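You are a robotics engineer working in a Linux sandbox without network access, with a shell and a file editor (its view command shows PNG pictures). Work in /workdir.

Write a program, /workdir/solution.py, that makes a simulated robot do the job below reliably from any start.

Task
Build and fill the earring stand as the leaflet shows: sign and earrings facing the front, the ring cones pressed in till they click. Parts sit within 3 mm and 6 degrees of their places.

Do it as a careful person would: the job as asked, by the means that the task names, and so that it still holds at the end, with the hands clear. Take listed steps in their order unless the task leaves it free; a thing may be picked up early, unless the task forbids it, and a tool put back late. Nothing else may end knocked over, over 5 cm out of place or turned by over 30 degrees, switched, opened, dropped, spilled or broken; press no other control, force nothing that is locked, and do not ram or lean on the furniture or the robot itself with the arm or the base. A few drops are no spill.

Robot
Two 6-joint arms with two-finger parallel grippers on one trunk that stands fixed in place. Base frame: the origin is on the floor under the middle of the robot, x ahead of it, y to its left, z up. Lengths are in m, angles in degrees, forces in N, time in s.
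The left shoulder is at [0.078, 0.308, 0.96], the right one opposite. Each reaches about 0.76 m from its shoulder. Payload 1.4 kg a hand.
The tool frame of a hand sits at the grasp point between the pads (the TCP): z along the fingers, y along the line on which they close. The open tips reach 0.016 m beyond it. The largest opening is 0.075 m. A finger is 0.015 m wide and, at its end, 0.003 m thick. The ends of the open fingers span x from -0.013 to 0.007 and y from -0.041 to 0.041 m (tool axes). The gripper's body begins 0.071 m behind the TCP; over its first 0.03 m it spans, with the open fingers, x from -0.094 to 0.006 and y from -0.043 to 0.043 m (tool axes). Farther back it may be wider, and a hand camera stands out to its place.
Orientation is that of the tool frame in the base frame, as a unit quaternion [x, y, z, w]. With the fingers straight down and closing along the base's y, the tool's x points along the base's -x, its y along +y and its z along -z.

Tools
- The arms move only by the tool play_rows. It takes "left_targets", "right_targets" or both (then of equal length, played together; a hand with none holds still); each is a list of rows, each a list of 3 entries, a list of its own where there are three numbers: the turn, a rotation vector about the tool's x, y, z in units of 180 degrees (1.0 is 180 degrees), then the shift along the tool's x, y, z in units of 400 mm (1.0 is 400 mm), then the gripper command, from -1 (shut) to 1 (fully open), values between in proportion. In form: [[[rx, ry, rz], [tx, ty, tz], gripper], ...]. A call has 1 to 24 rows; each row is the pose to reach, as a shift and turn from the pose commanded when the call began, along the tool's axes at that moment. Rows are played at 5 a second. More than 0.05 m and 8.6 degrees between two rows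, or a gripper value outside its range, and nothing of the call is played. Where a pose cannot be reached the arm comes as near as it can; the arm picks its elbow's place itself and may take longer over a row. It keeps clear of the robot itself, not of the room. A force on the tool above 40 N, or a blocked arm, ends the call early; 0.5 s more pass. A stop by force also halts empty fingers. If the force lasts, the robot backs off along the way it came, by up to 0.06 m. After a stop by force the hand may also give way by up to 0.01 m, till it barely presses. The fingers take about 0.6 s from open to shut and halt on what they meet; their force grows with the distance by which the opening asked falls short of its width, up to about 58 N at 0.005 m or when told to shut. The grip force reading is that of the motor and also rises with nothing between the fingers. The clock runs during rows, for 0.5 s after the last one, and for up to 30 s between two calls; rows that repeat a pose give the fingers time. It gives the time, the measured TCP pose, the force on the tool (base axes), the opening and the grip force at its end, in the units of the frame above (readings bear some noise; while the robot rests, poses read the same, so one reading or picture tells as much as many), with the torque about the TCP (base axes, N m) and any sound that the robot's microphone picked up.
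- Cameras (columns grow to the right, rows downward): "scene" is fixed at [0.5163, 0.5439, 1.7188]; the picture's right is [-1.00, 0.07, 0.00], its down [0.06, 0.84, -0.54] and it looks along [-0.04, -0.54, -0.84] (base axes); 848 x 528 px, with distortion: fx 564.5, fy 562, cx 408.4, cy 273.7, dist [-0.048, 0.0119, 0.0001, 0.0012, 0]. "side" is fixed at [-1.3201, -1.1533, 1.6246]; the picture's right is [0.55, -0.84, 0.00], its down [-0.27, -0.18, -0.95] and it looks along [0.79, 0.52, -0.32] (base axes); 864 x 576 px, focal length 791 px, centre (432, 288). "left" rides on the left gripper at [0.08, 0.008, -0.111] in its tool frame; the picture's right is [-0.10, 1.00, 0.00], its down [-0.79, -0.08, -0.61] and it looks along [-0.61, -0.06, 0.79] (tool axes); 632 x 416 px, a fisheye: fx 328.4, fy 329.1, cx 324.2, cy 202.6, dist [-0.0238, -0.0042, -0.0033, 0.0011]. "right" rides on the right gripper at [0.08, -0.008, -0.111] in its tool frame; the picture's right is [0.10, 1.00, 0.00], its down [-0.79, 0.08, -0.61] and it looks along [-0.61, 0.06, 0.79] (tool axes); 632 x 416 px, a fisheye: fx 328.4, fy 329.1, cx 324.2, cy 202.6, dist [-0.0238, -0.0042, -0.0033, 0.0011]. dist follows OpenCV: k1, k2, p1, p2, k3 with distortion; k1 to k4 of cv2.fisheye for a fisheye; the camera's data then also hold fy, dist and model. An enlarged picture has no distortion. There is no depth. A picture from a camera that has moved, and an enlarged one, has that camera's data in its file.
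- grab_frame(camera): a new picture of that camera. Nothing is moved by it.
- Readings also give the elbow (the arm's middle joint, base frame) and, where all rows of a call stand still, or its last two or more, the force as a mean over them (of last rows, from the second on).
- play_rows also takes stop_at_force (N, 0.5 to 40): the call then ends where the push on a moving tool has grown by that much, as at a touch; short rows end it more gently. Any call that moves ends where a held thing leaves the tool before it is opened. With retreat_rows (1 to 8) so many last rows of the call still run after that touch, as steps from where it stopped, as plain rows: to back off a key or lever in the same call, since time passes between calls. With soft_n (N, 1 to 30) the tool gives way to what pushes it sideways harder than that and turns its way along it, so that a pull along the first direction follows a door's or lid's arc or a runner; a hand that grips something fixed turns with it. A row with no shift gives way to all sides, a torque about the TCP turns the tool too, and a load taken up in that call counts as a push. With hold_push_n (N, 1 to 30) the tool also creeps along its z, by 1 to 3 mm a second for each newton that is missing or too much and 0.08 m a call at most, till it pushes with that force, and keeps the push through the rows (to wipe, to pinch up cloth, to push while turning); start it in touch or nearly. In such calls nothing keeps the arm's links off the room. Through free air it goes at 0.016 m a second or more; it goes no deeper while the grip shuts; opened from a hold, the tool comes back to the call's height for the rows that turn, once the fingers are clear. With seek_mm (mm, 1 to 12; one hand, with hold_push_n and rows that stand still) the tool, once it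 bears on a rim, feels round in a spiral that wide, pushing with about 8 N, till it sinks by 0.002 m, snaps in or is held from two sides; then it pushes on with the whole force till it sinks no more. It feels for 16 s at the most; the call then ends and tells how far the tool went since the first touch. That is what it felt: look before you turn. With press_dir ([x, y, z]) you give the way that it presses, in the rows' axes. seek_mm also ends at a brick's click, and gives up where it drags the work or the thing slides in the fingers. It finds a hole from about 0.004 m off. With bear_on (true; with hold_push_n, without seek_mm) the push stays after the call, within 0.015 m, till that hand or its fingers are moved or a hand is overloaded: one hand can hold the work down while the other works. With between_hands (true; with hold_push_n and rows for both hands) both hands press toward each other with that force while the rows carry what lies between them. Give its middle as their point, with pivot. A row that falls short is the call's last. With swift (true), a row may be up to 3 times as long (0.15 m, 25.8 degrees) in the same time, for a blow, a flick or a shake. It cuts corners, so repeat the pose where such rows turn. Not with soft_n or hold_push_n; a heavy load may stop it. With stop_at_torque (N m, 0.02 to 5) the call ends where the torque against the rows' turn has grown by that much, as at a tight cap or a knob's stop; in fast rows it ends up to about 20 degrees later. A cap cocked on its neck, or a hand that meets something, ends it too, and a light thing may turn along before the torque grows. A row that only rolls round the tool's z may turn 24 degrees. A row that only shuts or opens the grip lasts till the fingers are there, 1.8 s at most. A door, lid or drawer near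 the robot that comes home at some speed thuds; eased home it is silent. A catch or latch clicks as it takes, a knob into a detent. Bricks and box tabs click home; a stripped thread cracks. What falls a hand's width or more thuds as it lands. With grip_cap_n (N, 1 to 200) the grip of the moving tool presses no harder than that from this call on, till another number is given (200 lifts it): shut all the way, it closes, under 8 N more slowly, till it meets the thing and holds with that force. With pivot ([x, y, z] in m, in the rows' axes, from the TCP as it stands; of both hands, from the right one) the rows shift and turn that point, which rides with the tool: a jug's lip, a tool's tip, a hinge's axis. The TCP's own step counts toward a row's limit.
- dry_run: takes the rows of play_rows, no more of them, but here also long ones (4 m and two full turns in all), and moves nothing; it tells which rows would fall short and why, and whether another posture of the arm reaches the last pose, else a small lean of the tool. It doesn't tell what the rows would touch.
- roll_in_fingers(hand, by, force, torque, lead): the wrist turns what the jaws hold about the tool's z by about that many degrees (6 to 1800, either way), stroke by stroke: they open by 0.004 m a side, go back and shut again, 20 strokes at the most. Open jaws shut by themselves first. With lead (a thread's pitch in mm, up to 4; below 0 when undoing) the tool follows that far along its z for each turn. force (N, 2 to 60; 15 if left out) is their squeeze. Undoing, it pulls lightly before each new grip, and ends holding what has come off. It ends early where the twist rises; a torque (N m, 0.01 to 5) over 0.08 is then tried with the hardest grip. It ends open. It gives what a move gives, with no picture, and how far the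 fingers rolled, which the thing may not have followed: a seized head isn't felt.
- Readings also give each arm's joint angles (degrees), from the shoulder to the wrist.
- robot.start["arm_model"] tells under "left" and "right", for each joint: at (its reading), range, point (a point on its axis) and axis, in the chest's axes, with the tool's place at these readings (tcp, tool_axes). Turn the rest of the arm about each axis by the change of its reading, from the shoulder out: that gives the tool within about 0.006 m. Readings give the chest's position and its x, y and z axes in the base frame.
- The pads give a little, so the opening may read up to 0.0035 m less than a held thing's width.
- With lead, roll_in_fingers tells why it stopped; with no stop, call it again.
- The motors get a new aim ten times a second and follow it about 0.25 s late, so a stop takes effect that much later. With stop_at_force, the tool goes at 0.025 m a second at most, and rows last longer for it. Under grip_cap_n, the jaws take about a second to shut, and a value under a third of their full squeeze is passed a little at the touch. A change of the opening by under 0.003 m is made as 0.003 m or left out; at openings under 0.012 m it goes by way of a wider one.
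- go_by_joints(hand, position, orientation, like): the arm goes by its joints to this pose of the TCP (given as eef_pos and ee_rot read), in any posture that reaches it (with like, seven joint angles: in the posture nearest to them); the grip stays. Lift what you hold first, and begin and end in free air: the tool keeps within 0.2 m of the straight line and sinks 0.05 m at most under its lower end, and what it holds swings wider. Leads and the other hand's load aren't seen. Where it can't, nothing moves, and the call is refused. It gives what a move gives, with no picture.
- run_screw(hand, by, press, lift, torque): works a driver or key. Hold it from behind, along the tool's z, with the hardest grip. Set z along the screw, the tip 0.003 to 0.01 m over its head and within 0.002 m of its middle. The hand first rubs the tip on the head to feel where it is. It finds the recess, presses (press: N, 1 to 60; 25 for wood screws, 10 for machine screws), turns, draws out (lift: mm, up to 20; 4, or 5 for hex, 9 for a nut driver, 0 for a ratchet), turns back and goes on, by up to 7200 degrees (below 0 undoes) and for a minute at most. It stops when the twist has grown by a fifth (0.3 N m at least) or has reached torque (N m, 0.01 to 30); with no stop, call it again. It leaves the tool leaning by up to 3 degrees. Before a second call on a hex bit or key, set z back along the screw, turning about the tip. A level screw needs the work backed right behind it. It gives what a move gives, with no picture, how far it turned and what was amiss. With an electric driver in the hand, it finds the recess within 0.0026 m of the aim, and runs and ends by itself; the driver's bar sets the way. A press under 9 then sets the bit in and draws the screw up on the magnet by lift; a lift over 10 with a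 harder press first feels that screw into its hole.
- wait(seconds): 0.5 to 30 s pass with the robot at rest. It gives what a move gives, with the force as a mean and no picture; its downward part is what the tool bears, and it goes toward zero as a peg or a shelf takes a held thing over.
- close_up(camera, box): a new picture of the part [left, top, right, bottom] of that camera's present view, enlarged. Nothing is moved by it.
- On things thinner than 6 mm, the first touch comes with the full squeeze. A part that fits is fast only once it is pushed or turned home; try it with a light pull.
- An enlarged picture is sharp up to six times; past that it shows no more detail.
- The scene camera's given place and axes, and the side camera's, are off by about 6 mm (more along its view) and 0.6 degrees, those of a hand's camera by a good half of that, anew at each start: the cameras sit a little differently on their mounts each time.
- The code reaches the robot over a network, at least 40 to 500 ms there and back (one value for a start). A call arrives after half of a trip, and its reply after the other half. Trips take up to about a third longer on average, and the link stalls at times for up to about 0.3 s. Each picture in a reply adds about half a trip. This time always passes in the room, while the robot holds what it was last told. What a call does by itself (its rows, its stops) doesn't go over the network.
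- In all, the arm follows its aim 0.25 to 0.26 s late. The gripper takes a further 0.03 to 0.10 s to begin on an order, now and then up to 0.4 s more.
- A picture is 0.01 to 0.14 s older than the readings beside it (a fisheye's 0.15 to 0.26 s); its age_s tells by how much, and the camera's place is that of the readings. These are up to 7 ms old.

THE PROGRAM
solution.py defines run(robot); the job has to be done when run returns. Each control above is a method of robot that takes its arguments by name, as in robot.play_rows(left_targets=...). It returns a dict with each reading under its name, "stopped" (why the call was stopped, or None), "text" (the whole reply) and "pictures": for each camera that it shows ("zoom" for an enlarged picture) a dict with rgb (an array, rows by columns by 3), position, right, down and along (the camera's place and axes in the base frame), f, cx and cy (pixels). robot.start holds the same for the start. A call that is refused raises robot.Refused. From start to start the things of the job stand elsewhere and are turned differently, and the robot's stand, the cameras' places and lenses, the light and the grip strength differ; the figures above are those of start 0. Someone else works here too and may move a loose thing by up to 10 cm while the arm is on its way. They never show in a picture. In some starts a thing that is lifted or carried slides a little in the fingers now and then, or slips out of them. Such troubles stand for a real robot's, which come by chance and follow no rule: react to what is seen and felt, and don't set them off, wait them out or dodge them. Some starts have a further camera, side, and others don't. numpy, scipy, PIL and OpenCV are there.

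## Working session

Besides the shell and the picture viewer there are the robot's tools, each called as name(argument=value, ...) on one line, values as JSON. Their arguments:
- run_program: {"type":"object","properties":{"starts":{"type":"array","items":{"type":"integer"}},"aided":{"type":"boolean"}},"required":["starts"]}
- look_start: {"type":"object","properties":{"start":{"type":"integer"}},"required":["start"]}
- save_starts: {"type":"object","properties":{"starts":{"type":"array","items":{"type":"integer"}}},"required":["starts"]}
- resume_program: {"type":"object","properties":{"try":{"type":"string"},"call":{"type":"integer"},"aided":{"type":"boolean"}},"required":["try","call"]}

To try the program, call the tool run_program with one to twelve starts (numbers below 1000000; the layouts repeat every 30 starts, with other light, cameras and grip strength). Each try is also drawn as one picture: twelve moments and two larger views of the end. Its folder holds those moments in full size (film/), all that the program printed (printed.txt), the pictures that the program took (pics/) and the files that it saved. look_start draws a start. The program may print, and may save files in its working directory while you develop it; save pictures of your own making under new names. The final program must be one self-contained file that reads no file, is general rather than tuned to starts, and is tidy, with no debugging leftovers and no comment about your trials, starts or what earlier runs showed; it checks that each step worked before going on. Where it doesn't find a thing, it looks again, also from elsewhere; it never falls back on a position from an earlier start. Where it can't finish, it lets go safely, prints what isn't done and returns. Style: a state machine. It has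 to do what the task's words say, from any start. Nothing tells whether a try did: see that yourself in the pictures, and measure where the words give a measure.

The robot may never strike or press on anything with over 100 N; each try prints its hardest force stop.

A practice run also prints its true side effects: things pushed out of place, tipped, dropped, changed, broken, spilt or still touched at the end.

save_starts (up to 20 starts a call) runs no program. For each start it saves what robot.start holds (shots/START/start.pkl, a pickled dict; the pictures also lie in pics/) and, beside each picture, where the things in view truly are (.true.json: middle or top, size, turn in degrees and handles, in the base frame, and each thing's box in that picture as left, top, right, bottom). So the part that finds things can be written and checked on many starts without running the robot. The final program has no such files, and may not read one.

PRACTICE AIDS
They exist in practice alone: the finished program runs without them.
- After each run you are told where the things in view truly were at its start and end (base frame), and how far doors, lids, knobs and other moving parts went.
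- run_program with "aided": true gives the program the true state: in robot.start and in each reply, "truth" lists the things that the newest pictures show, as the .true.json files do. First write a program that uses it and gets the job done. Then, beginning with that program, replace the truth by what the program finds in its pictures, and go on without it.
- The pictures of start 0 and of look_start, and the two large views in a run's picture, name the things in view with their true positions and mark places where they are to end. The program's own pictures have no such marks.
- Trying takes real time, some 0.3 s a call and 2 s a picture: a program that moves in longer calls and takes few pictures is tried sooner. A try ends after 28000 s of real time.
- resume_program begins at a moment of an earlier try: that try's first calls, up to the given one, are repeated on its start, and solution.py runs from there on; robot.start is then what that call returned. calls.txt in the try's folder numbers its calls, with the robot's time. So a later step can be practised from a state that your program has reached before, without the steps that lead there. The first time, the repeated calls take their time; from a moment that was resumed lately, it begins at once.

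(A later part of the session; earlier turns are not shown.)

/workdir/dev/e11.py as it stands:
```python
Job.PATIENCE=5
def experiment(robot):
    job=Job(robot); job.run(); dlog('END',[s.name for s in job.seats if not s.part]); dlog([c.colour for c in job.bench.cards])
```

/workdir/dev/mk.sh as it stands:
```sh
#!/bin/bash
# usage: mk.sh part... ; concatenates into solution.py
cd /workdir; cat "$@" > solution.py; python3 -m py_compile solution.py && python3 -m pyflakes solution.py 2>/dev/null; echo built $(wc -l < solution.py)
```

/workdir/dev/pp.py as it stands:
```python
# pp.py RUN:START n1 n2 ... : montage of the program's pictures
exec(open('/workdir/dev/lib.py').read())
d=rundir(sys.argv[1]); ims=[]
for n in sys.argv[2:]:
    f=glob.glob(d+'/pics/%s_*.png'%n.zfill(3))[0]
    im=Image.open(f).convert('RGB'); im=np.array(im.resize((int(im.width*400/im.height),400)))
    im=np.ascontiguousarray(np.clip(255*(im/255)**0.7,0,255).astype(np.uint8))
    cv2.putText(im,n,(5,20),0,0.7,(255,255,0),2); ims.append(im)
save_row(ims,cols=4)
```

View /tmp/a.png

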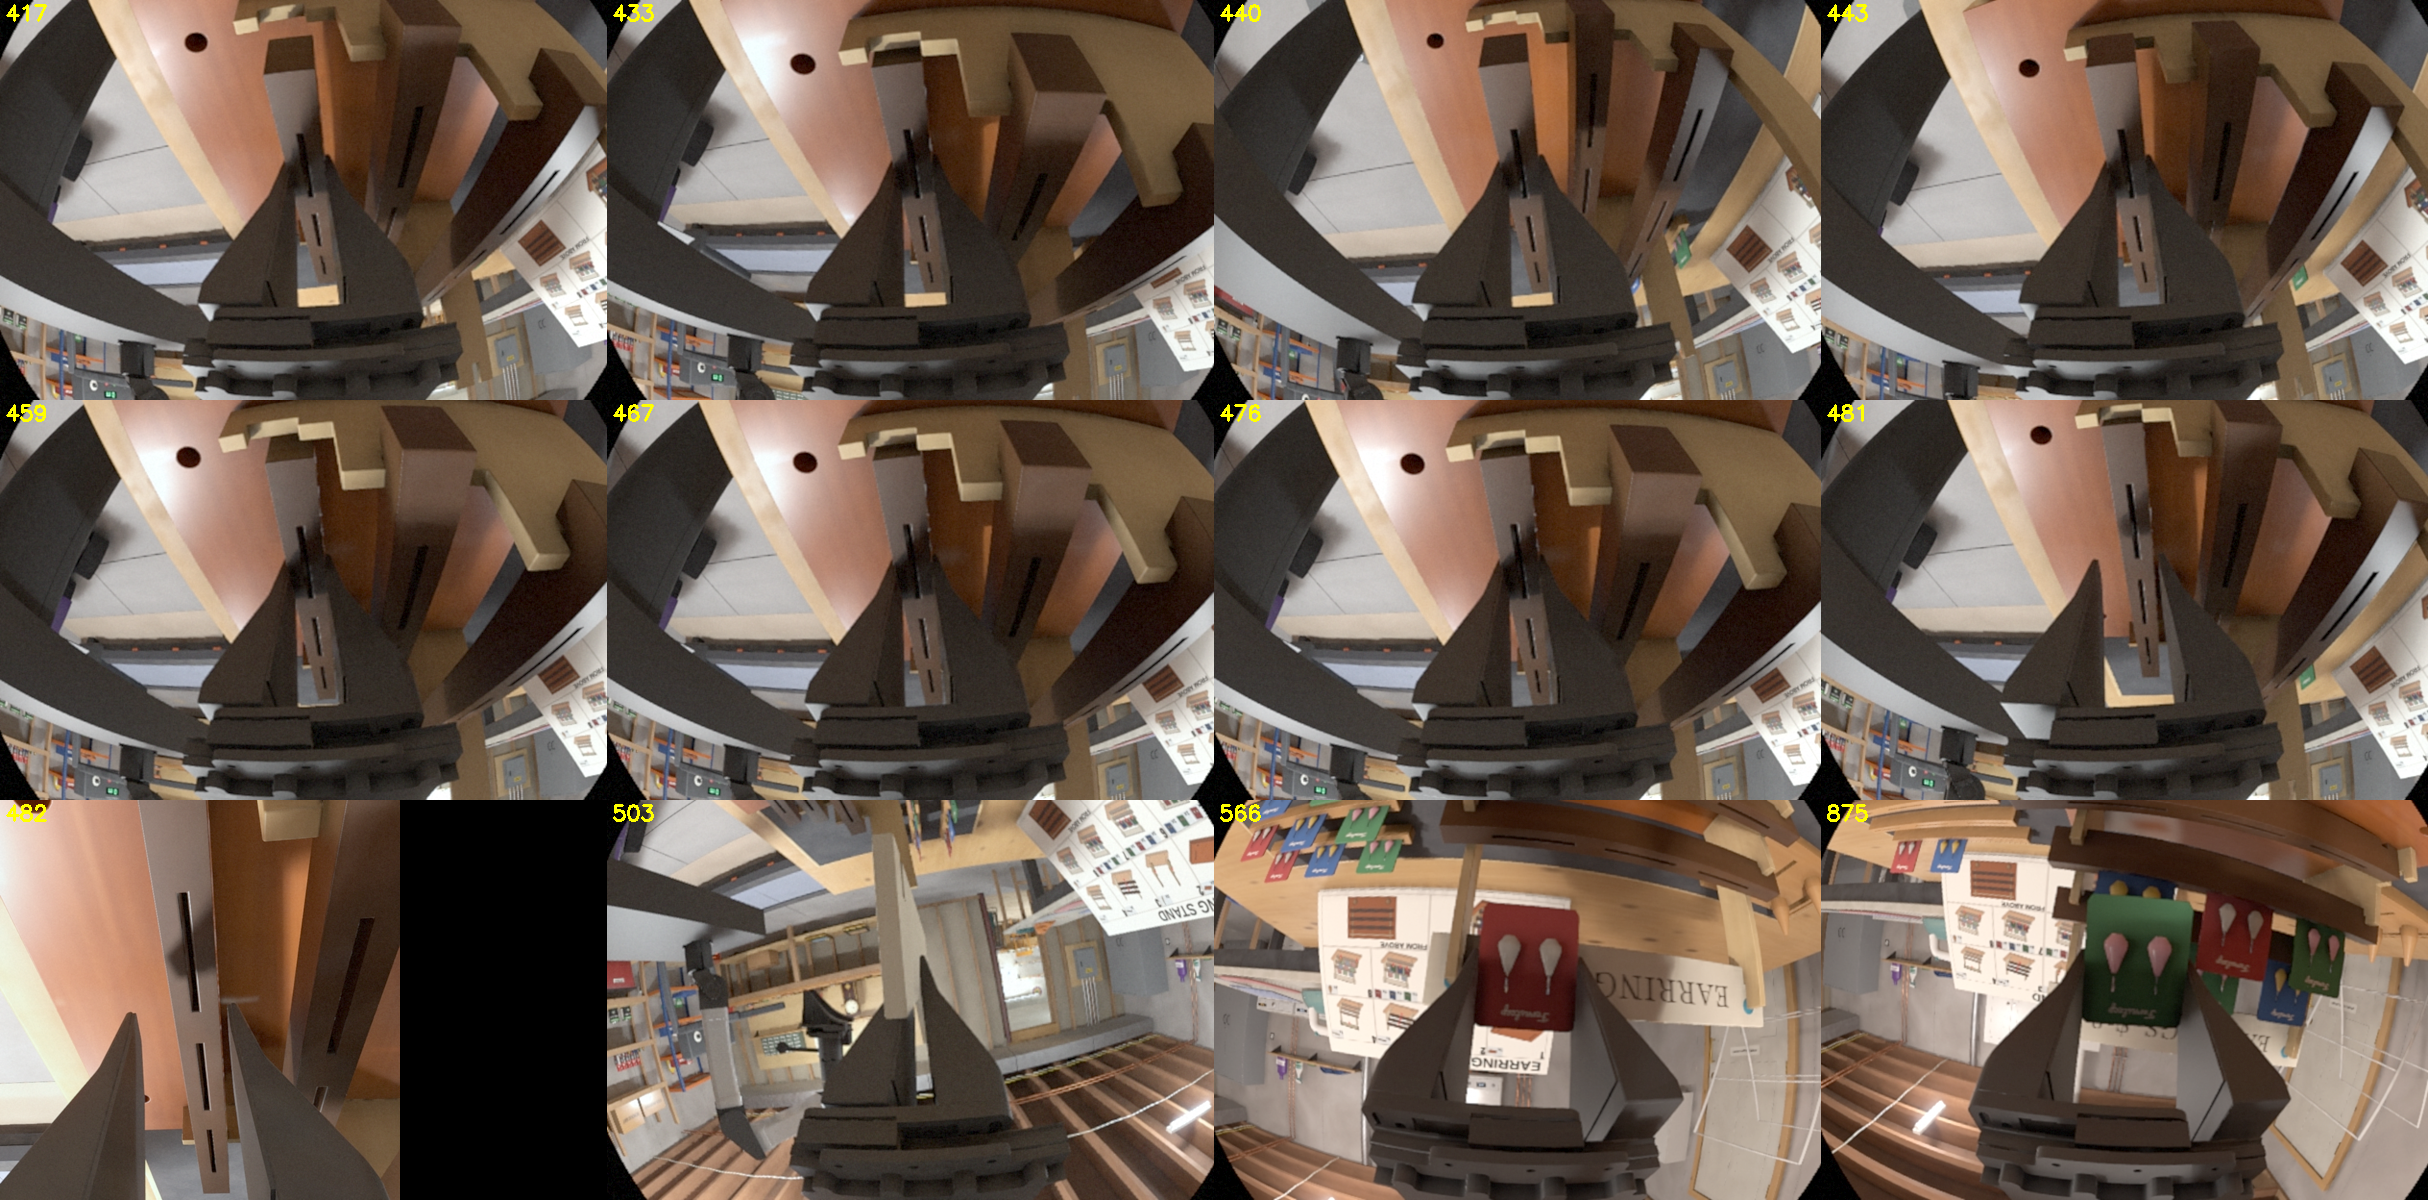

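```bash
cd /workdir; python3 dev/pp.py 43:329 376 379 389 390 395 396 398 399 406 407 412 413; awk '$1>=326 && $1<=435' runs/043_start329/calls.txt | awk '{printf "%s@%s:%s  ", $1,$2,substr($4,1,5)} END{print ""}' | fold -w 220; dev/mk.sh $(cat dev/core) src/dev.py dev/e11.py
```

```text
326@666.2:grab_  327@666.6:close  328@702.3:play_  329@704.4:play_  330@708.9:play_  331@709.1:grab_  332@709.5:close  333@716.0:play_  334@716.2:grab_  335@716.6:close  336@721.7:play_  337@721.9:grab_  338@722.3:close 
 339@725.5:play_  340@727.2:play_  341@728.6:play_  342@730.5:play_  343@732.1:play_  344@732.3:grab_  345@732.7:close  346@744.8:play_  347@750.1:play_  348@755.8:play_  349@756.0:grab_  350@756.4:close  351@762.0:play_
  352@762.2:grab_  353@762.6:close  354@766.0:play_  355@767.8:play_  356@769.5:play_  357@771.9:play_  358@778.1:play_  359@781.4:play_  360@781.7:grab_  361@782.0:close  362@783.0:grab_  363@783.4:close  364@789.3:play
_  365@789.5:grab_  366@789.9:close  367@791.4:grab_  368@791.8:close  369@799.1:play_  370@799.3:grab_  371@799.7:close  372@804.9:play_  373@805.1:grab_  374@805.5:close  375@808.5:play_  376@810.1:play_  377@811.9:pla
y_  378@813.6:play_  379@815.4:play_  380@817.7:play_  381@819.5:play_  382@821.8:play_  383@823.8:play_  384@825.5:play_  385@827.1:play_  386@827.4:grab_  387@827.7:close  388@828.6:grab_  389@829.0:close  390@833.4:pl
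ay_  391@835.0:play_  392@835.2:grab_  393@835.6:close  394@841.0:play_  395@841.2:grab_  396@841.6:close  397@844.6:play_  398@846.1:play_  399@847.9:play_  400@849.6:play_  401@851.4:play_  402@853.7:play_  403@855.5:p
lay_  404@857.2:play_  405@859.0:play_  406@860.7:play_  407@863.1:play_  408@865.0:play_  409@866.8:play_  410@868.3:play_  411@868.6:grab_  412@868.9:close  413@871.3:play_  414@873.7:play_  415@875.6:play_  416@877.4:
play_  417@878.9:play_  418@879.2:grab_  419@879.5:close  420@882.0:play_  421@883.8:play_  422@885.5:play_  423@887.9:play_  424@889.8:play_  425@891.6:play_  426@893.1:play_  427@893.4:grab_  428@893.7:close  429@895.7
:play_  430@897.4:play_  431@899.4:play_  432@899.6:grab_  433@900.0:close  434@907.3:play_  435@910.6:play_  
built 2187
```

View /tmp/a.png

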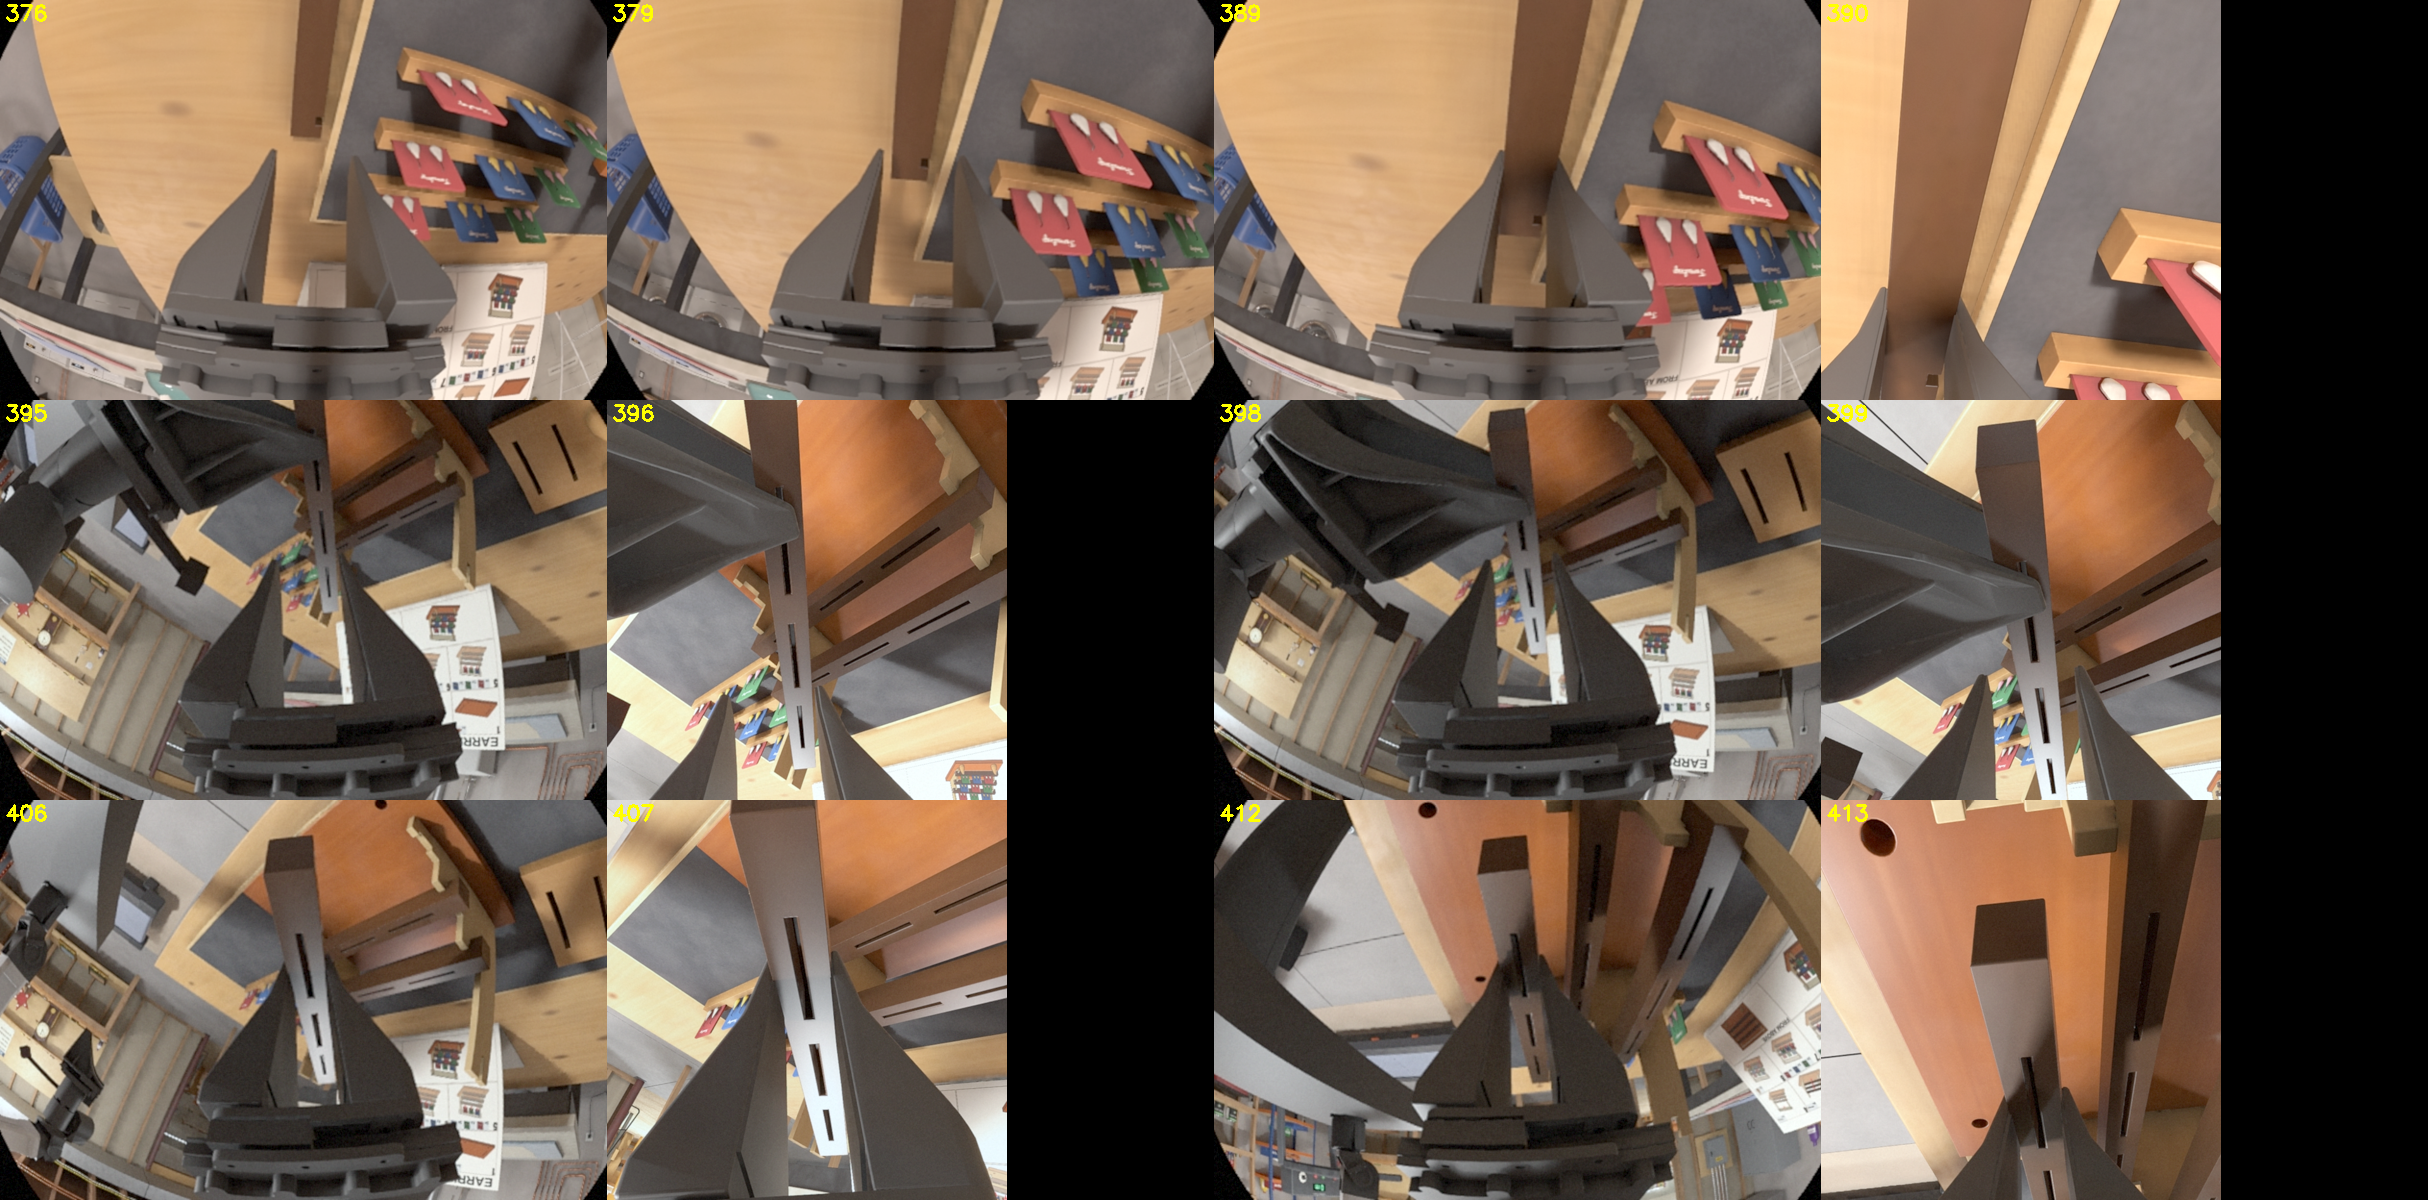

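run_program(starts=[329,320,319,310], aided=true)

```text
start 329: the program ran to its end; ended at 1626 s after 854 calls; force stops 0; side effects: none; picture: runs/045_start329/film.png
truly, at the start (base frame, m): stepped cheek middle [0.538, 0.19, 0.843], turned -90.0 degrees; stepped cheek middle [0.538, 0.245, 0.843], turned -90.0 degrees; slotted card rail middle [0.37, 0.265, 0.763], turned -90.0 degrees; slotted card rail middle [0.375, 0.0, 0.763], turned -90.0 degrees; slotted card rail middle [0.433, -0.425, 0.748], turned 4.0 degrees; earring sign middle [0.525, 0.355, 0.777], turned 0.0 degrees; red earring card middle [0.472, -0.339, 0.783], turned -90.0 degrees; blue earring card middle [0.472, -0.267, 0.783], turned -90.0 degrees; green earring card middle [0.472, -0.195, 0.783], turned -90.0 degrees; green earring card middle [0.527, -0.195, 0.783], turned -90.0 degrees; red earring card middle [0.527, -0.339, 0.783], turned -90.0 degrees; blue earring card middle [0.527, -0.267, 0.783], turned -90.0 degrees; blue earring card middle [0.582, -0.267, 0.783], turned -90.0 degrees; green earring card middle [0.582, -0.195, 0.783], turned -90.0 degrees; red earring card middle [0.582, -0.339, 0.783], turned -90.0 degrees; ring cone middle [0.505, 0.3, 0.787], turned -90.0 degrees
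truly, at the end (base frame, m): stepped cheek middle [0.441, -0.078, 0.847], turned -89.0 degrees; stepped cheek middle [0.437, 0.118, 0.847], turned -89.0 degrees; slotted card rail middle [0.424, 0.02, 0.822], turned -89.0 degrees; slotted card rail middle [0.462, 0.021, 0.85], turned -89.0 degrees; slotted card rail middle [0.386, 0.019, 0.794], turned 91.0 degrees; earring sign middle [0.495, 0.021, 0.928], turned -89.0 degrees; red earring card middle [0.46, -0.041, 0.878], turned -89.0 degrees; blue earring card middle [0.457, 0.083, 0.878], turned -89.0 degrees; green earring card middle [0.459, 0.021, 0.878], turned -89.0 degrees; green earring card middle [0.419, 0.081, 0.85], turned -89.0 degrees; red earring card middle [0.421, 0.02, 0.85], turned -89.0 degrees; blue earring card middle [0.422, -0.043, 0.85], turned -89.0 degrees; blue earring card middle [0.383, 0.019, 0.822], turned -89.0 degrees; green earring card middle [0.384, -0.043, 0.822], turned -89.0 degrees; red earring card middle [0.381, 0.081, 0.822], turned -89.0 degrees; ring cone middle [0.347, -0.067, 0.792], turned -88.0 degrees
The earring stand is built and filled.

start 320: the program ran to its end; ended at 1508 s after 869 calls; force stops 0; side effects: none; picture: runs/045_start320/film.png
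truly, at the start (base frame, m): stepped cheek middle [0.538, 0.09, 0.843], turned -90.0 degrees; stepped cheek middle [0.538, 0.145, 0.843], turned -90.0 degrees; slotted card rail middle [0.37, 0.165, 0.763], turned -90.0 degrees; slotted card rail middle [0.354, -0.15, 0.763], turned -118.0 degrees; slotted card rail middle [0.43, -0.502, 0.763], turned 98.0 degrees; earring sign middle [0.525, 0.255, 0.777], turned 0.0 degrees; red earring card middle [0.472, -0.439, 0.783], turned -90.0 degrees; blue earring card middle [0.472, -0.367, 0.783], turned -90.0 degrees; green earring card middle [0.472, -0.295, 0.783], turned -90.0 degrees; green earring card middle [0.527, -0.295, 0.783], turned -90.0 degrees; red earring card middle [0.527, -0.439, 0.783], turned -90.0 degrees; blue earring card middle [0.527, -0.367, 0.783], turned -90.0 degrees; blue earring card middle [0.582, -0.367, 0.783], turned -90.0 degrees; green earring card middle [0.582, -0.295, 0.783], turned -90.0 degrees; red earring card middle [0.582, -0.439, 0.783], turned -90.0 degrees; ring cone middle [0.505, 0.2, 0.787], turned -90.0 degrees
truly, at the end (base frame, m): stepped cheek middle [0.445, -0.162, 0.847], turned -89.0 degrees; stepped cheek middle [0.443, 0.034, 0.847], turned -89.0 degrees; slotted card rail middle [0.467, -0.064, 0.85], turned -89.0 degrees; slotted card rail middle [0.429, -0.064, 0.822], turned 91.0 degrees; slotted card rail middle [0.391, -0.065, 0.794], turned -89.0 degrees; earring sign middle [0.5, -0.063, 0.928], turned -89.0 degrees; red earring card middle [0.464, -0.126, 0.878], turned -89.0 degrees; blue earring card middle [0.463, -0.002, 0.878], turned -89.0 degrees; green earring card middle [0.463, -0.064, 0.878], turned -89.0 degrees; green earring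 card middle [0.425, -0.003, 0.85], turned -89.0 degrees; red earring card middle [0.425, -0.065, 0.85], turned -89.0 degrees; blue earring card middle [0.426, -0.127, 0.85], turned -89.0 degrees; blue earring card middle [0.387, -0.065, 0.822], turned -89.0 degrees; green earring card middle [0.389, -0.127, 0.822], turned -89.0 degrees; red earring card middle [0.387, -0.003, 0.822], turned -89.0 degrees; ring cone middle [0.351, -0.15, 0.792], turned -90.0 degrees
fetch: the card has slid in the fingers
The earring stand is built and filled.

start 319: the program ran to its end; ended at 1603 s after 925 calls; force stops 0; side effects: none; picture: runs/045_start319/film.png
truly, at the start (base frame, m): stepped cheek middle [0.538, 0.29, 0.843], turned -90.0 degrees; stepped cheek middle [0.538, 0.345, 0.843], turned -90.0 degrees; slotted card rail middle [0.327, 0.34, 0.763], turned -83.0 degrees; slotted card rail middle [0.375, 0.1, 0.763], turned -90.0 degrees; slotted card rail middle [0.407, -0.224, 0.763], turned -72.0 degrees; earring sign middle [0.525, 0.455, 0.777], turned 0.0 degrees; red earring card middle [0.472, -0.239, 0.783], turned -90.0 degrees; blue earring card middle [0.472, -0.167, 0.783], turned -90.0 degrees; green earring card middle [0.472, -0.095, 0.783], turned -90.0 degrees; green earring card middle [0.527, -0.095, 0.783], turned -90.0 degrees; red earring card middle [0.527, -0.239, 0.783], turned -90.0 degrees; blue earring card middle [0.527, -0.167, 0.783], turned -90.0 degrees; blue earring card middle [0.582, -0.167, 0.783], turned -90.0 degrees; green earring card middle [0.582, -0.095, 0.783], turned -90.0 degrees; red earring card middle [0.582, -0.239, 0.783], turned -90.0 degrees; ring cone middle [0.505, 0.4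, 0.787], turned -90.0 degrees
truly, at the end (base frame, m): stepped cheek middle [0.447, -0.01, 0.847], turned -90.0 degrees; stepped cheek middle [0.446, 0.186, 0.847], turned -90.0 degrees; slotted card rail middle [0.394, 0.087, 0.794], turned -90.0 degrees; slotted card rail middle [0.47, 0.088, 0.85], turned 90.0 degrees; slotted card rail middle [0.431, 0.088, 0.822], turned -90.0 degrees; earring sign middle [0.502, 0.088, 0.928], turned -90.0 degrees; red earring card middle [0.466, 0.026, 0.878], turned -90.0 degrees; blue earring card middle [0.465, 0.151, 0.878], turned -90.0 degrees; green earring card middle [0.466, 0.089, 0.878], turned -90.0 degrees; green earring card middle [0.427, 0.15, 0.85], turned -90.0 degrees; red earring card middle [0.428, 0.087, 0.85], turned -90.0 degrees; blue earring card middle [0.428, 0.025, 0.85], turned -90.0 degrees; blue earring card middle [0.391, 0.087, 0.822], turned -90.0 degrees; green earring card middle [0.391, 0.025, 0.822], turned -90.0 degrees; red earring card middle [0.39, 0.149, 0.822], turned -90.0 degrees; ring cone middle [0.353, 0.002, 0.792], turned -89.0 degrees
The earring stand is built and filled.

start 310: the program ran to its end; ended at 1580 s after 920 calls; force stops 0; side effects: none; picture: runs/045_start310/film.png
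truly, at the start (base frame, m): stepped cheek middle [0.538, 0.29, 0.843], turned -90.0 degrees; stepped cheek middle [0.538, 0.345, 0.843], turned -90.0 degrees; slotted card rail middle [0.294, 0.352, 0.748], turned -90.0 degrees; slotted card rail middle [0.352, 0.066, 0.763], turned -90.0 degrees; slotted card rail middle [0.385, -0.165, 0.763], turned -90.0 degrees; earring sign middle [0.525, 0.455, 0.777], turned 0.0 degrees; red earring card middle [0.472, -0.239, 0.783], turned -90.0 degrees; blue earring card middle [0.472, -0.167, 0.783], turned -90.0 degrees; green earring card middle [0.472, -0.095, 0.783], turned -90.0 degrees; green earring card middle [0.527, -0.095, 0.783], turned -90.0 degrees; red earring card middle [0.527, -0.239, 0.783], turned -90.0 degrees; blue earring card middle [0.527, -0.167, 0.783], turned -90.0 degrees; blue earring card middle [0.582, -0.167, 0.783], turned -90.0 degrees; green earring card middle [0.582, -0.095, 0.783], turned -90.0 degrees; red earring card middle [0.582, -0.239, 0.783], turned -90.0 degrees; ring cone middle [0.505, 0.4, 0.787], turned -90.0 degrees
truly, at the end (base frame, m): stepped cheek middle [0.44, -0.01, 0.847], turned -90.0 degrees; stepped cheek middle [0.44, 0.186, 0.847], turned -90.0 degrees; slotted card rail middle [0.387, 0.088, 0.794], turned 90.0 degrees; slotted card rail middle [0.463, 0.088, 0.85], turned -90.0 degrees; slotted card rail middle [0.425, 0.088, 0.822], turned -90.0 degrees; earring sign middle [0.496, 0.088, 0.928], turned -90.0 degrees; red earring card middle [0.459, 0.026, 0.878], turned -90.0 degrees; blue earring card middle [0.459, 0.149, 0.878], turned -90.0 degrees; green earring card middle [0.459, 0.088, 0.878], turned -90.0 degrees; green earring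 card middle [0.421, 0.151, 0.85], turned -90.0 degrees; red earring card middle [0.421, 0.088, 0.85], turned -90.0 degrees; blue earring card middle [0.421, 0.026, 0.85], turned -90.0 degrees; blue earring card middle [0.383, 0.087, 0.822], turned -90.0 degrees; green earring card middle [0.383, 0.025, 0.822], turned -90.0 degrees; red earring card middle [0.384, 0.149, 0.822], turned -90.0 degrees; ring cone middle [0.347, 0.003, 0.792], turned -90.0 degrees
The earring stand is built and filled.
```

```bash
cd /workdir; cp old/final_043.py solution.py; cat dev/t_hand2.py | head -60; sed -n 1,249p src/b_shapes.py | grep -n -i -A14 "^RAIL\|def rail\|def hand_screen" | head -120
```

```text
exec(open('/workdir/dev/sv.py').read())
Bench.note=lambda s,w,v,body,fit: print('  ',w,'%.0f'%v,(body.frame[:3,3]/MM).round(),(rotvec(body.frame)/DEG).round(),fit and '%.2f/%d ev %.0f'%(*fit.agreement(),fit.evidence))
class A:
    tool=property(lambda s: s.camera.local@inv(s.mount))
    def grip_pose(s): return inv(s.mount@s.load.local)
run=sys.argv[1]
for n in map(int,sys.argv[2:]):
    b,s=load_look(run,n); L=pickle.load(open(rundir(run)+'/look%03d.pkl'%n,'rb'))
    a=A(); a.camera=s.camera; a.mount=L['mount']; fr=[f for _,f,_,h in L['parts'] if h][0]
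    a.load=next(p for p in b.parts if np.allclose(p.frame,fr)); a.load.rest_on(a.camera,fr); a.last_seen=last if "last" in dir() else a.load.local; last=a.last_seen
    g=a.grip_pose(); t=time.time(); b.search_hand(s,a); h=a.grip_pose()
    print(n,(g[:3,3]/MM).round(),'%.0f'%(math.atan2(g[0,2],-g[2,2])/DEG),'->',(h[:3,3]/MM).round(),'%.0f'%(math.atan2(h[0,2],-h[2,2])/DEG),'%.1fs'%(time.time()-t))
152:def rail_shape():
153-    shape = Shape().board(EY, 7.95, [-RAIL_HALF, RAIL_HEIGHT, RAIL_HALF], notched(RAIL_HALF, 3.7, RAIL_NOTCH))
154-    for place in (-1, 0, 1):
155-        shape.slot(0, place * CARD_PITCH, RAIL_HEIGHT, 1.3, 22.6)
156-    return shape
157-
158-
159-def card_shape():
160-    shape = Shape().solid((-1, -22, 0), (1, 22, 56)).chain([(-1, -19, 56), (-1, 19, 56)])
161-    return shape.chain([(-1, y, z) for y, z in ((-22, 53), (-22, 3), (-20, 0), (20, 0), (22, 3), (22, 53))])
162-
163-
164-def tray_shape():
165-    """The tray with what is fixed to it: strips for the cards and the sign, a holder for cheeks and cones."""
166-    shape = Shape().solid((-207, -400, -100), (122, 400, -2))
--
232:def hand_screen(tool_in_camera, opening):
233-    """A test for points (in the camera's frame) that the camera's own gripper hides."""
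234-    fingers = finger_points(round(opening))
235-    pieces = [box_points((-97, -50, -86), (8, 50, -56), 200) * MM]
236-    for side in (1, -1):
237-        finger = fingers[side * fingers[:, 1] >= 0]
238-        pieces += [finger[finger[:, 2] > -17 * MM], finger[finger[:, 2] < -11 * MM]]
239-    hulls = [ConvexHull(apply(tool_in_camera, points)).equations for points in pieces]
240-
241-    def screen(points):
242-        result = np.zeros(len(points), bool)
243-        for planes in hulls:
244-            rate = points @ planes[:, :3].T + 1e-12
245-            share = (1.3 * MM - planes[:, 3]) / rate
246-            result |= np.where(rate < 0, share, 0).max(1) < np.where(rate > 0, share, 1).min(1)
```

```bash
cd /workdir; sed -n 1,120p src/b_shapes.py; cat dev/t_slid.py | head -50
```

```text
# ---------------------------------------------------------------- the kit's shapes (mm)


class Shape:
    """Straight edges to look for, and boxes that hide what lies behind them. Built in mm."""

    hides_itself = True

    def __init__(self):
        self.edges, self.dark, self.boxes = np.zeros((0, 2, 3)), np.zeros((0, 3)), []

    def outline(self, eye):
        return self.edges, self.dark

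    def lines(self, starts, ends, dark=0.0):
        self.edges = np.concatenate([self.edges, np.stack([starts, ends], 1) * MM])
        self.dark = np.concatenate([self.dark, np.broadcast_to(dark, (len(starts), 3))])
        return self

    def solid(self, low, high):
        self.boxes.append(((np.array(low) + 0.04) * MM, (np.array(high) - 0.04) * MM))
        return self

    def chain(self, corners):
        corners = np.array(corners, float)
        return self.lines(corners[:-1], corners[1:])

    def prism(self, corners, depth):
        corners = np.array(corners, float)
        following = np.roll(corners, -1, 0)
        return self.lines(corners, following).lines(corners + depth, following + depth).lines(corners, corners + depth)

    def block(self, x0, x1, y0, y1, z0, z1):
        self.prism([(x0, y0, z0), (x1, y0, z0), (x1, y1, z0), (x0, y1, z0)], (z1 - z0) * EZ)
        return self.solid((x0, y0, z0), (x1, y1, z1))

    def opening(self, corners):
        """The rim of a dark slot or hole."""
        corners = np.array(corners, float)
        following = np.roll(corners, -1, 0)
        return self.lines(corners, following, corners.mean(0) - (corners + following) / 2)

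    def slot(self, x, y, z, half_x, half_y):
        return self.opening([(x + i * half_x, y + j * half_y, z) for i, j in ((-1, -1), (1, -1), (1, 1), (-1, 1))])

    def board(self, along, half, tops, bottoms):
        """A board cut in steps. tops and bottoms alternate places along it with the heights between them."""
        across = np.abs(np.cross(along, EZ)) * half
        sides = [[(side[i + j], side[i + 1]) for i in range(0, len(side) - 1, 2) for j in (0, 2)]
                 for side in (tops, bottoms)]
        self.prism([s * along + z * EZ - across for s, z in sides[0] + sides[1][::-1]], 2 * across)
        cuts = sorted(set(tops[::2] + bottoms[::2]))
        for start, end in zip(cuts, cuts[1:]):
            top, bottom = (side[2 * np.searchsorted(side[::2], (start + end) / 2) - 1] for side in (tops, bottoms))
            self.solid(start * along - across + bottom * EZ, end * along + across + top * EZ)
        return self

    @cached_property
    def bounds(self):
        boxes = np.array(self.boxes)
        return boxes[:, 0].min(0), boxes[:, 1].max(0)

    @cached_property
    def points(self):
        return np.concatenate([box_points(low, high, 7 * MM) for low, high in self.boxes])

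    def distance(self, points, limit):
        """How near the points come to the shape, up to a limit; below zero inside it."""
        low, high = self.bounds
        points = points[((points > low - limit) & (points < high + limit)).all(1)]
        if not len(points):
            return limit
        boxes = np.array(self.boxes)
        outside = np.maximum(boxes[:, 0] - points[:, None], points[:, None] - boxes[:, 1])
        return min(limit, (np.linalg.norm(np.maximum(outside, 0), axis=2) + np.minimum(outside.max(2), 0)).min())


def box_points(low, high, pitch):
    """Points all over a box's surface."""
    axes = [np.linspace(a, b, max(2, math.ceil((b - a) / pitch) + 1)) for a, b in zip(low, high)]
    grid = np.stack(np.meshgrid(*axes), -1).reshape(-1, 3)
    return grid[(np.isclose(grid, low) | np.isclose(grid, high)).any(1)]


def circle(x, y, z, radius, count=16):
    angles = np.arange(count) * 2 * math.pi / count
    radius = radius * (1 + (math.pi / count) ** 2 / 3)
    return np.column_stack([x + radius * np.cos(angles), y + radius * np.sin(angles), np.full(count, z)])


class Turned(Shape):
    """A turned part, given by (height, radius) pairs; its outline depends on the eye's place."""

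    hides_itself = False

    def __init__(self, profile):
        super().__init__()
        self.profile = np.array(profile, float)
        heights = np.linspace(0, self.profile[-1, 0], 6)
        for low, high in zip(heights, heights[1:]):
            radius = 0.9 * np.interp(low, *self.profile.T)
            self.solid((-radius, -radius, low), (radius, radius, high))

    def outline(self, eye):
        eye = eye / MM
        bearing, distance = math.atan2(eye[1], eye[0]), math.hypot(eye[0], eye[1])
        edges = []
        for (z0, r0), (z1, r1) in zip(self.profile, self.profile[1:]):
            cosine = (r0 + (r1 - r0) * (eye[2] - z0) / (z1 - z0)) / distance
            width = math.acos(np.clip(cosine, -1, 1))
            if abs(cosine) < 1:
                for angle in (bearing - width, bearing + width):
                    edges.append([(r * math.cos(angle), r * math.sin(angle), z) for z, r in ((z0, r0), (z1, r1))])
        z, radius = self.profile[0]
        arc = [(radius * math.cos(a), radius * math.sin(a), z) for a in bearing + np.linspace(-1.4, 1.4, 11)]
        edges += zip(arc, arc[1:])
        return np.array(edges) * MM, np.zeros((len(edges), 3))

__name__='x'
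exec(open('/workdir/dev/t_ho.py').read())
for s in (2,5):
    job,b,T=setup(s); b.base.rest_on(b.tray,job.working_place())
    for r,(c,yaw,_) in zip(b.rails,[((-157,330,11),-90,0),((-175,-265,11),-90,0),((-142,-265,11),-90,0)]): put(b,r,c,yaw,0)
    for c,col in zip(b.cards,['red','blue','green']*3): c.colour=col
    for seat in job.seats:
        place=job.support_of(seat).frame@seat.local; used=[x.part for x in job.seats]
        for part in b.parts:
            if part.kind is seat.kind and part.colour==seat.colour and part not in used:
                ch=b.choose_grip(job.arms,part,[(0,place)])
                if ch: break
        arm,grip,_=ch; fake_hold(arm,part,grip); g0=arm.grip_pose(); out=[]
        for ang in (-40,-30,-20,-10,0,10,20,30,40):
            g=g0@at(rotation=turned(ang,EY))
            own=part.shape.distance(apply(g,PALM_POINTS),25*MM)/MM
            out.append('%5.0f%s'%(b.room_for(arm,part,place@g,arm.width+1+2*part.kind.room,part.kind.snap),'*' if own<0 else ' '))
        arm.camera.local=raised(arm.tool,50)@arm.mount
        t=time.time(); n=len(b.spots_for(arm)) if seat.name in('right cheek','sign','top rail','left ring cone','red card of the top row') else -1
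        print(s,'%-28s'%seat.name,arm.side[0],'lean %2.0f'%(math.acos(-g0[2,2])/DEG),*out,n,'%.0fs'%(time.time()-t))
        arm.load=None; part.rest_on(job.support_of(seat),place); seat.part=part
```

```bash
cd /workdir; cat dev/sv.py | head -40; grep -n "=====\|TROUBLE" runs/045_start329/log.txt | head -30; sed -n 120,152p src/b_shapes.py
```

```text
exec(open('/workdir/dev/lib.py').read())
def load_survey(s,run=24):
    d=pickle.load(open(rundir('%d:%d'%(run,s))+'/survey.pkl','rb')); out=[]
    for (vs,cam),mount in zip(d['sights'],d['mounts']):
        views=[]
        for v in vs:
            x=View.__new__(View); vars(x).update(v); x.rgb=x.rgb.astype(np.float32); x.tone=cv2.GaussianBlur(x.rgb,(0,0),0.7)+20; views.append(x)
        out.append(Sight(views,Body(None,cam),hand_screen(inv(mount),75)))
    b=Bench(d['tray'],[]); return b,[x._replace(grey=b.grey_in(x)) for x in out]
def true_rails(s):
    T={}
    for f in glob.glob(f'/workdir/shots/{s%30}/pics/*.true.json'):
        d=json.load(open(f))
        for t in (d if isinstance(d,list) else d.get('things',d)): T[(t['name'],tuple(np.round(t['centre'],3)))]=t
    sign=[k for k in T if 'sign' in k[0]]; o=np.array(sign[0][1])+[0.002,-0.355,0]; o[2]=0.752
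    return [((np.array(k[1])-o)*1000,t['yaw'],t.get('tilt') or 0) for k,t in T.items() if 'rail' in k[0]]

def load_look(run,n):
    """A recorded look: bench and sight."""
    d=rundir(run); L=pickle.load(open(d+'/look%03d.pkl'%n,'rb')); log=pickle.load(open(d+'/log.pkl','rb'))
    k=sum(len(r['pictures']) for _,_,r in log[1:L['call']+1]); files=sorted((f for f in glob.glob(d+'/pics/*.png') if not os.path.basename(f).startswith('000')),key=lambda f:int(os.path.basename(f).split('_')[0]))
    views=[View(load_pic(f)) for f in files[k-len(L['views']):k]]
    b=Bench(L['tray'],[]); pool=[b.base,b.sign]+b.cheeks+b.cones+b.cards+b.rails
    for name,frame,colour,held in L['parts']:
        p=next(p for p in pool if p.name==name); pool.remove(p); p.rest_on(b.tray,frame); p.colour=colour
    b.lost=pool
    s=Sight(views,Body(None,L['camera']),hand_screen(inv(L['mount']),L['width']))
    return b,s
28:[18]    ===== park rail right [ 0.    0.34 -0.94] [ 356.2 -277.5  752.6] [ 0.  0. 21.]
40:[44]    ===== park rail left [ 0.   -0.34 -0.94] [428.3 447.8 740.6] [ 0.  0. 21.]
53:[70]    ===== draw_base base right [ 0.42  0.   -0.91] [420.   20.  771.6] [ -10.  -113.2    8. ]
61:[96]    ===== fit_in cheek left [ 0.67  0.   -0.74] [372.8 -81.1 771.6] [64.  0. 36.]
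80:[142]    ===== fit_in cheek left [ 0.67  0.   -0.74] [369.  114.5 771.5] [64.  0. 36.]
99:[188]    ===== fit_in rail right [ 0.    0.5  -0.87] [464.3  18.3 838.6] [ 0.  0. 21.]
117:[235]    ===== fit_in rail left [ 0.   -0.34 -0.94] [424.8  17.4 810.5] [ 0.  0. 21.]
135:[280]    ===== plan rail right [ 0.98  0.17 -0.  ] [380.   0. 939.] [-12.  70.  11.]
145:[300]    ===== take [ 0.   -0.34 -0.94] [322.3 110.2 954.8] [ 0. 20. 21.]
162:[342]    ===== fit_in sign left [ 0.   -0.83 -0.56] [495.8  18.6 906.9] [ 0. 45. 36.]
181:[394]    ===== fit_in card right [ 0.85  0.   -0.53] [465.2 -44.4 849.5] [-4.  0. 35.]
198:[435]    ===== fit_in card right [ 0.67  0.   -0.74] [465.2  19.  850.3] [-4.  0. 35.]
215:[473]    ===== fit_in card right [ 0.85  0.   -0.53] [463.9  81.8 849.3] [-4.  0. 35.]
234:[516]    ===== fit_in card right [ 0.67  0.   -0.74] [427.9 -43.4 822.3] [-4.  0. 35.]
249:[553]    ===== fit_in card right [ 0.67  0.   -0.74] [426.2  18.4 822.4] [-4.  0. 35.]
264:[592]    ===== fit_in card right [ 0.67  0.   -0.74] [425.3  81.6 822.2] [-4.  0. 35.]
281:[631]    ===== fit_in card right [ 0.67  0.   -0.74] [389.3 -44.  794.4] [-4.  0. 35.]
300:[674]    ===== fit_in card right [ 0.67  0.   -0.74] [388.3  17.7 794.3] [-4.  0. 35.]
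315:[711]    ===== fit_in card right [ 0.67  0.   -0.74] [387.4  79.6 794.3] [-4.  0. 35.]
330:[748]    ===== fit_in ring cone left [ 0.19 -0.69 -0.69] [348.6 -68.9 772. ] [-2.1  7.9 20. ]
352:[794]    ===== fit_in ring cone left [ 0.44  0.44 -0.78] [346.3 100.7 771.7] [-4.8 -4.8 20. ]


CHEEK_X, CHEEK_Y, TAB_DEPTH = -49, 98, 14
STEPS = [(17, 22), (55, 50), (93, 78)]
STEP_NOTCH, RAIL_NOTCH, RAIL_HEIGHT, RAIL_HALF = 6, 5, 22, 112.8
FORK, FORK_DEPTH, SIGN_NOTCH = (126, 165), 18, 12
CARD_PITCH, CARD_DEPTH = 62, 11
HOLE_X, HOLE_Y, PEG = -72, 85, 11
BASE_HEIGHT, HOLDER_HEIGHT, TRAY_HEIGHT, TABLE_HEIGHT = 19, 15, 12, 740
STRIPS_X, STRIPS_Y = (-52.2, 2.8, 57.8), (-339, -267, -195)


def notched(half, width, depth):
    """The lower side of a board that is notched where it crosses the two cheeks."""
    return [-half, 0, -CHEEK_Y - width, depth, -CHEEK_Y + width, 0, CHEEK_Y - width, depth, CHEEK_Y + width, 0, half]


def base_shape():
    shape = Shape().block(-95, 95, -125, 125, -BASE_HEIGHT, 0)
    for side in (-1, 1):
        shape.slot(15, side * CHEEK_Y, 0, 40.3, 3.3).opening(circle(HOLE_X, side * HOLE_Y, 0, 5.4))
    return shape


def cheek_shape():
    tops = [0]
    for (middle, height), end in zip(STEPS, (36, 74, 108)):
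        tops += [height, middle - 8.5, height - STEP_NOTCH, middle + 8.5, height, end]
    tops += [FORK[1], FORK[0] - 3, FORK[1] - FORK_DEPTH, FORK[0] + 3, FORK[1], 140]
    return Shape().board(EX, 2.9, tops, [0, 0, 24, -TAB_DEPTH, 104, 0, 140])


def rail_shape():
```

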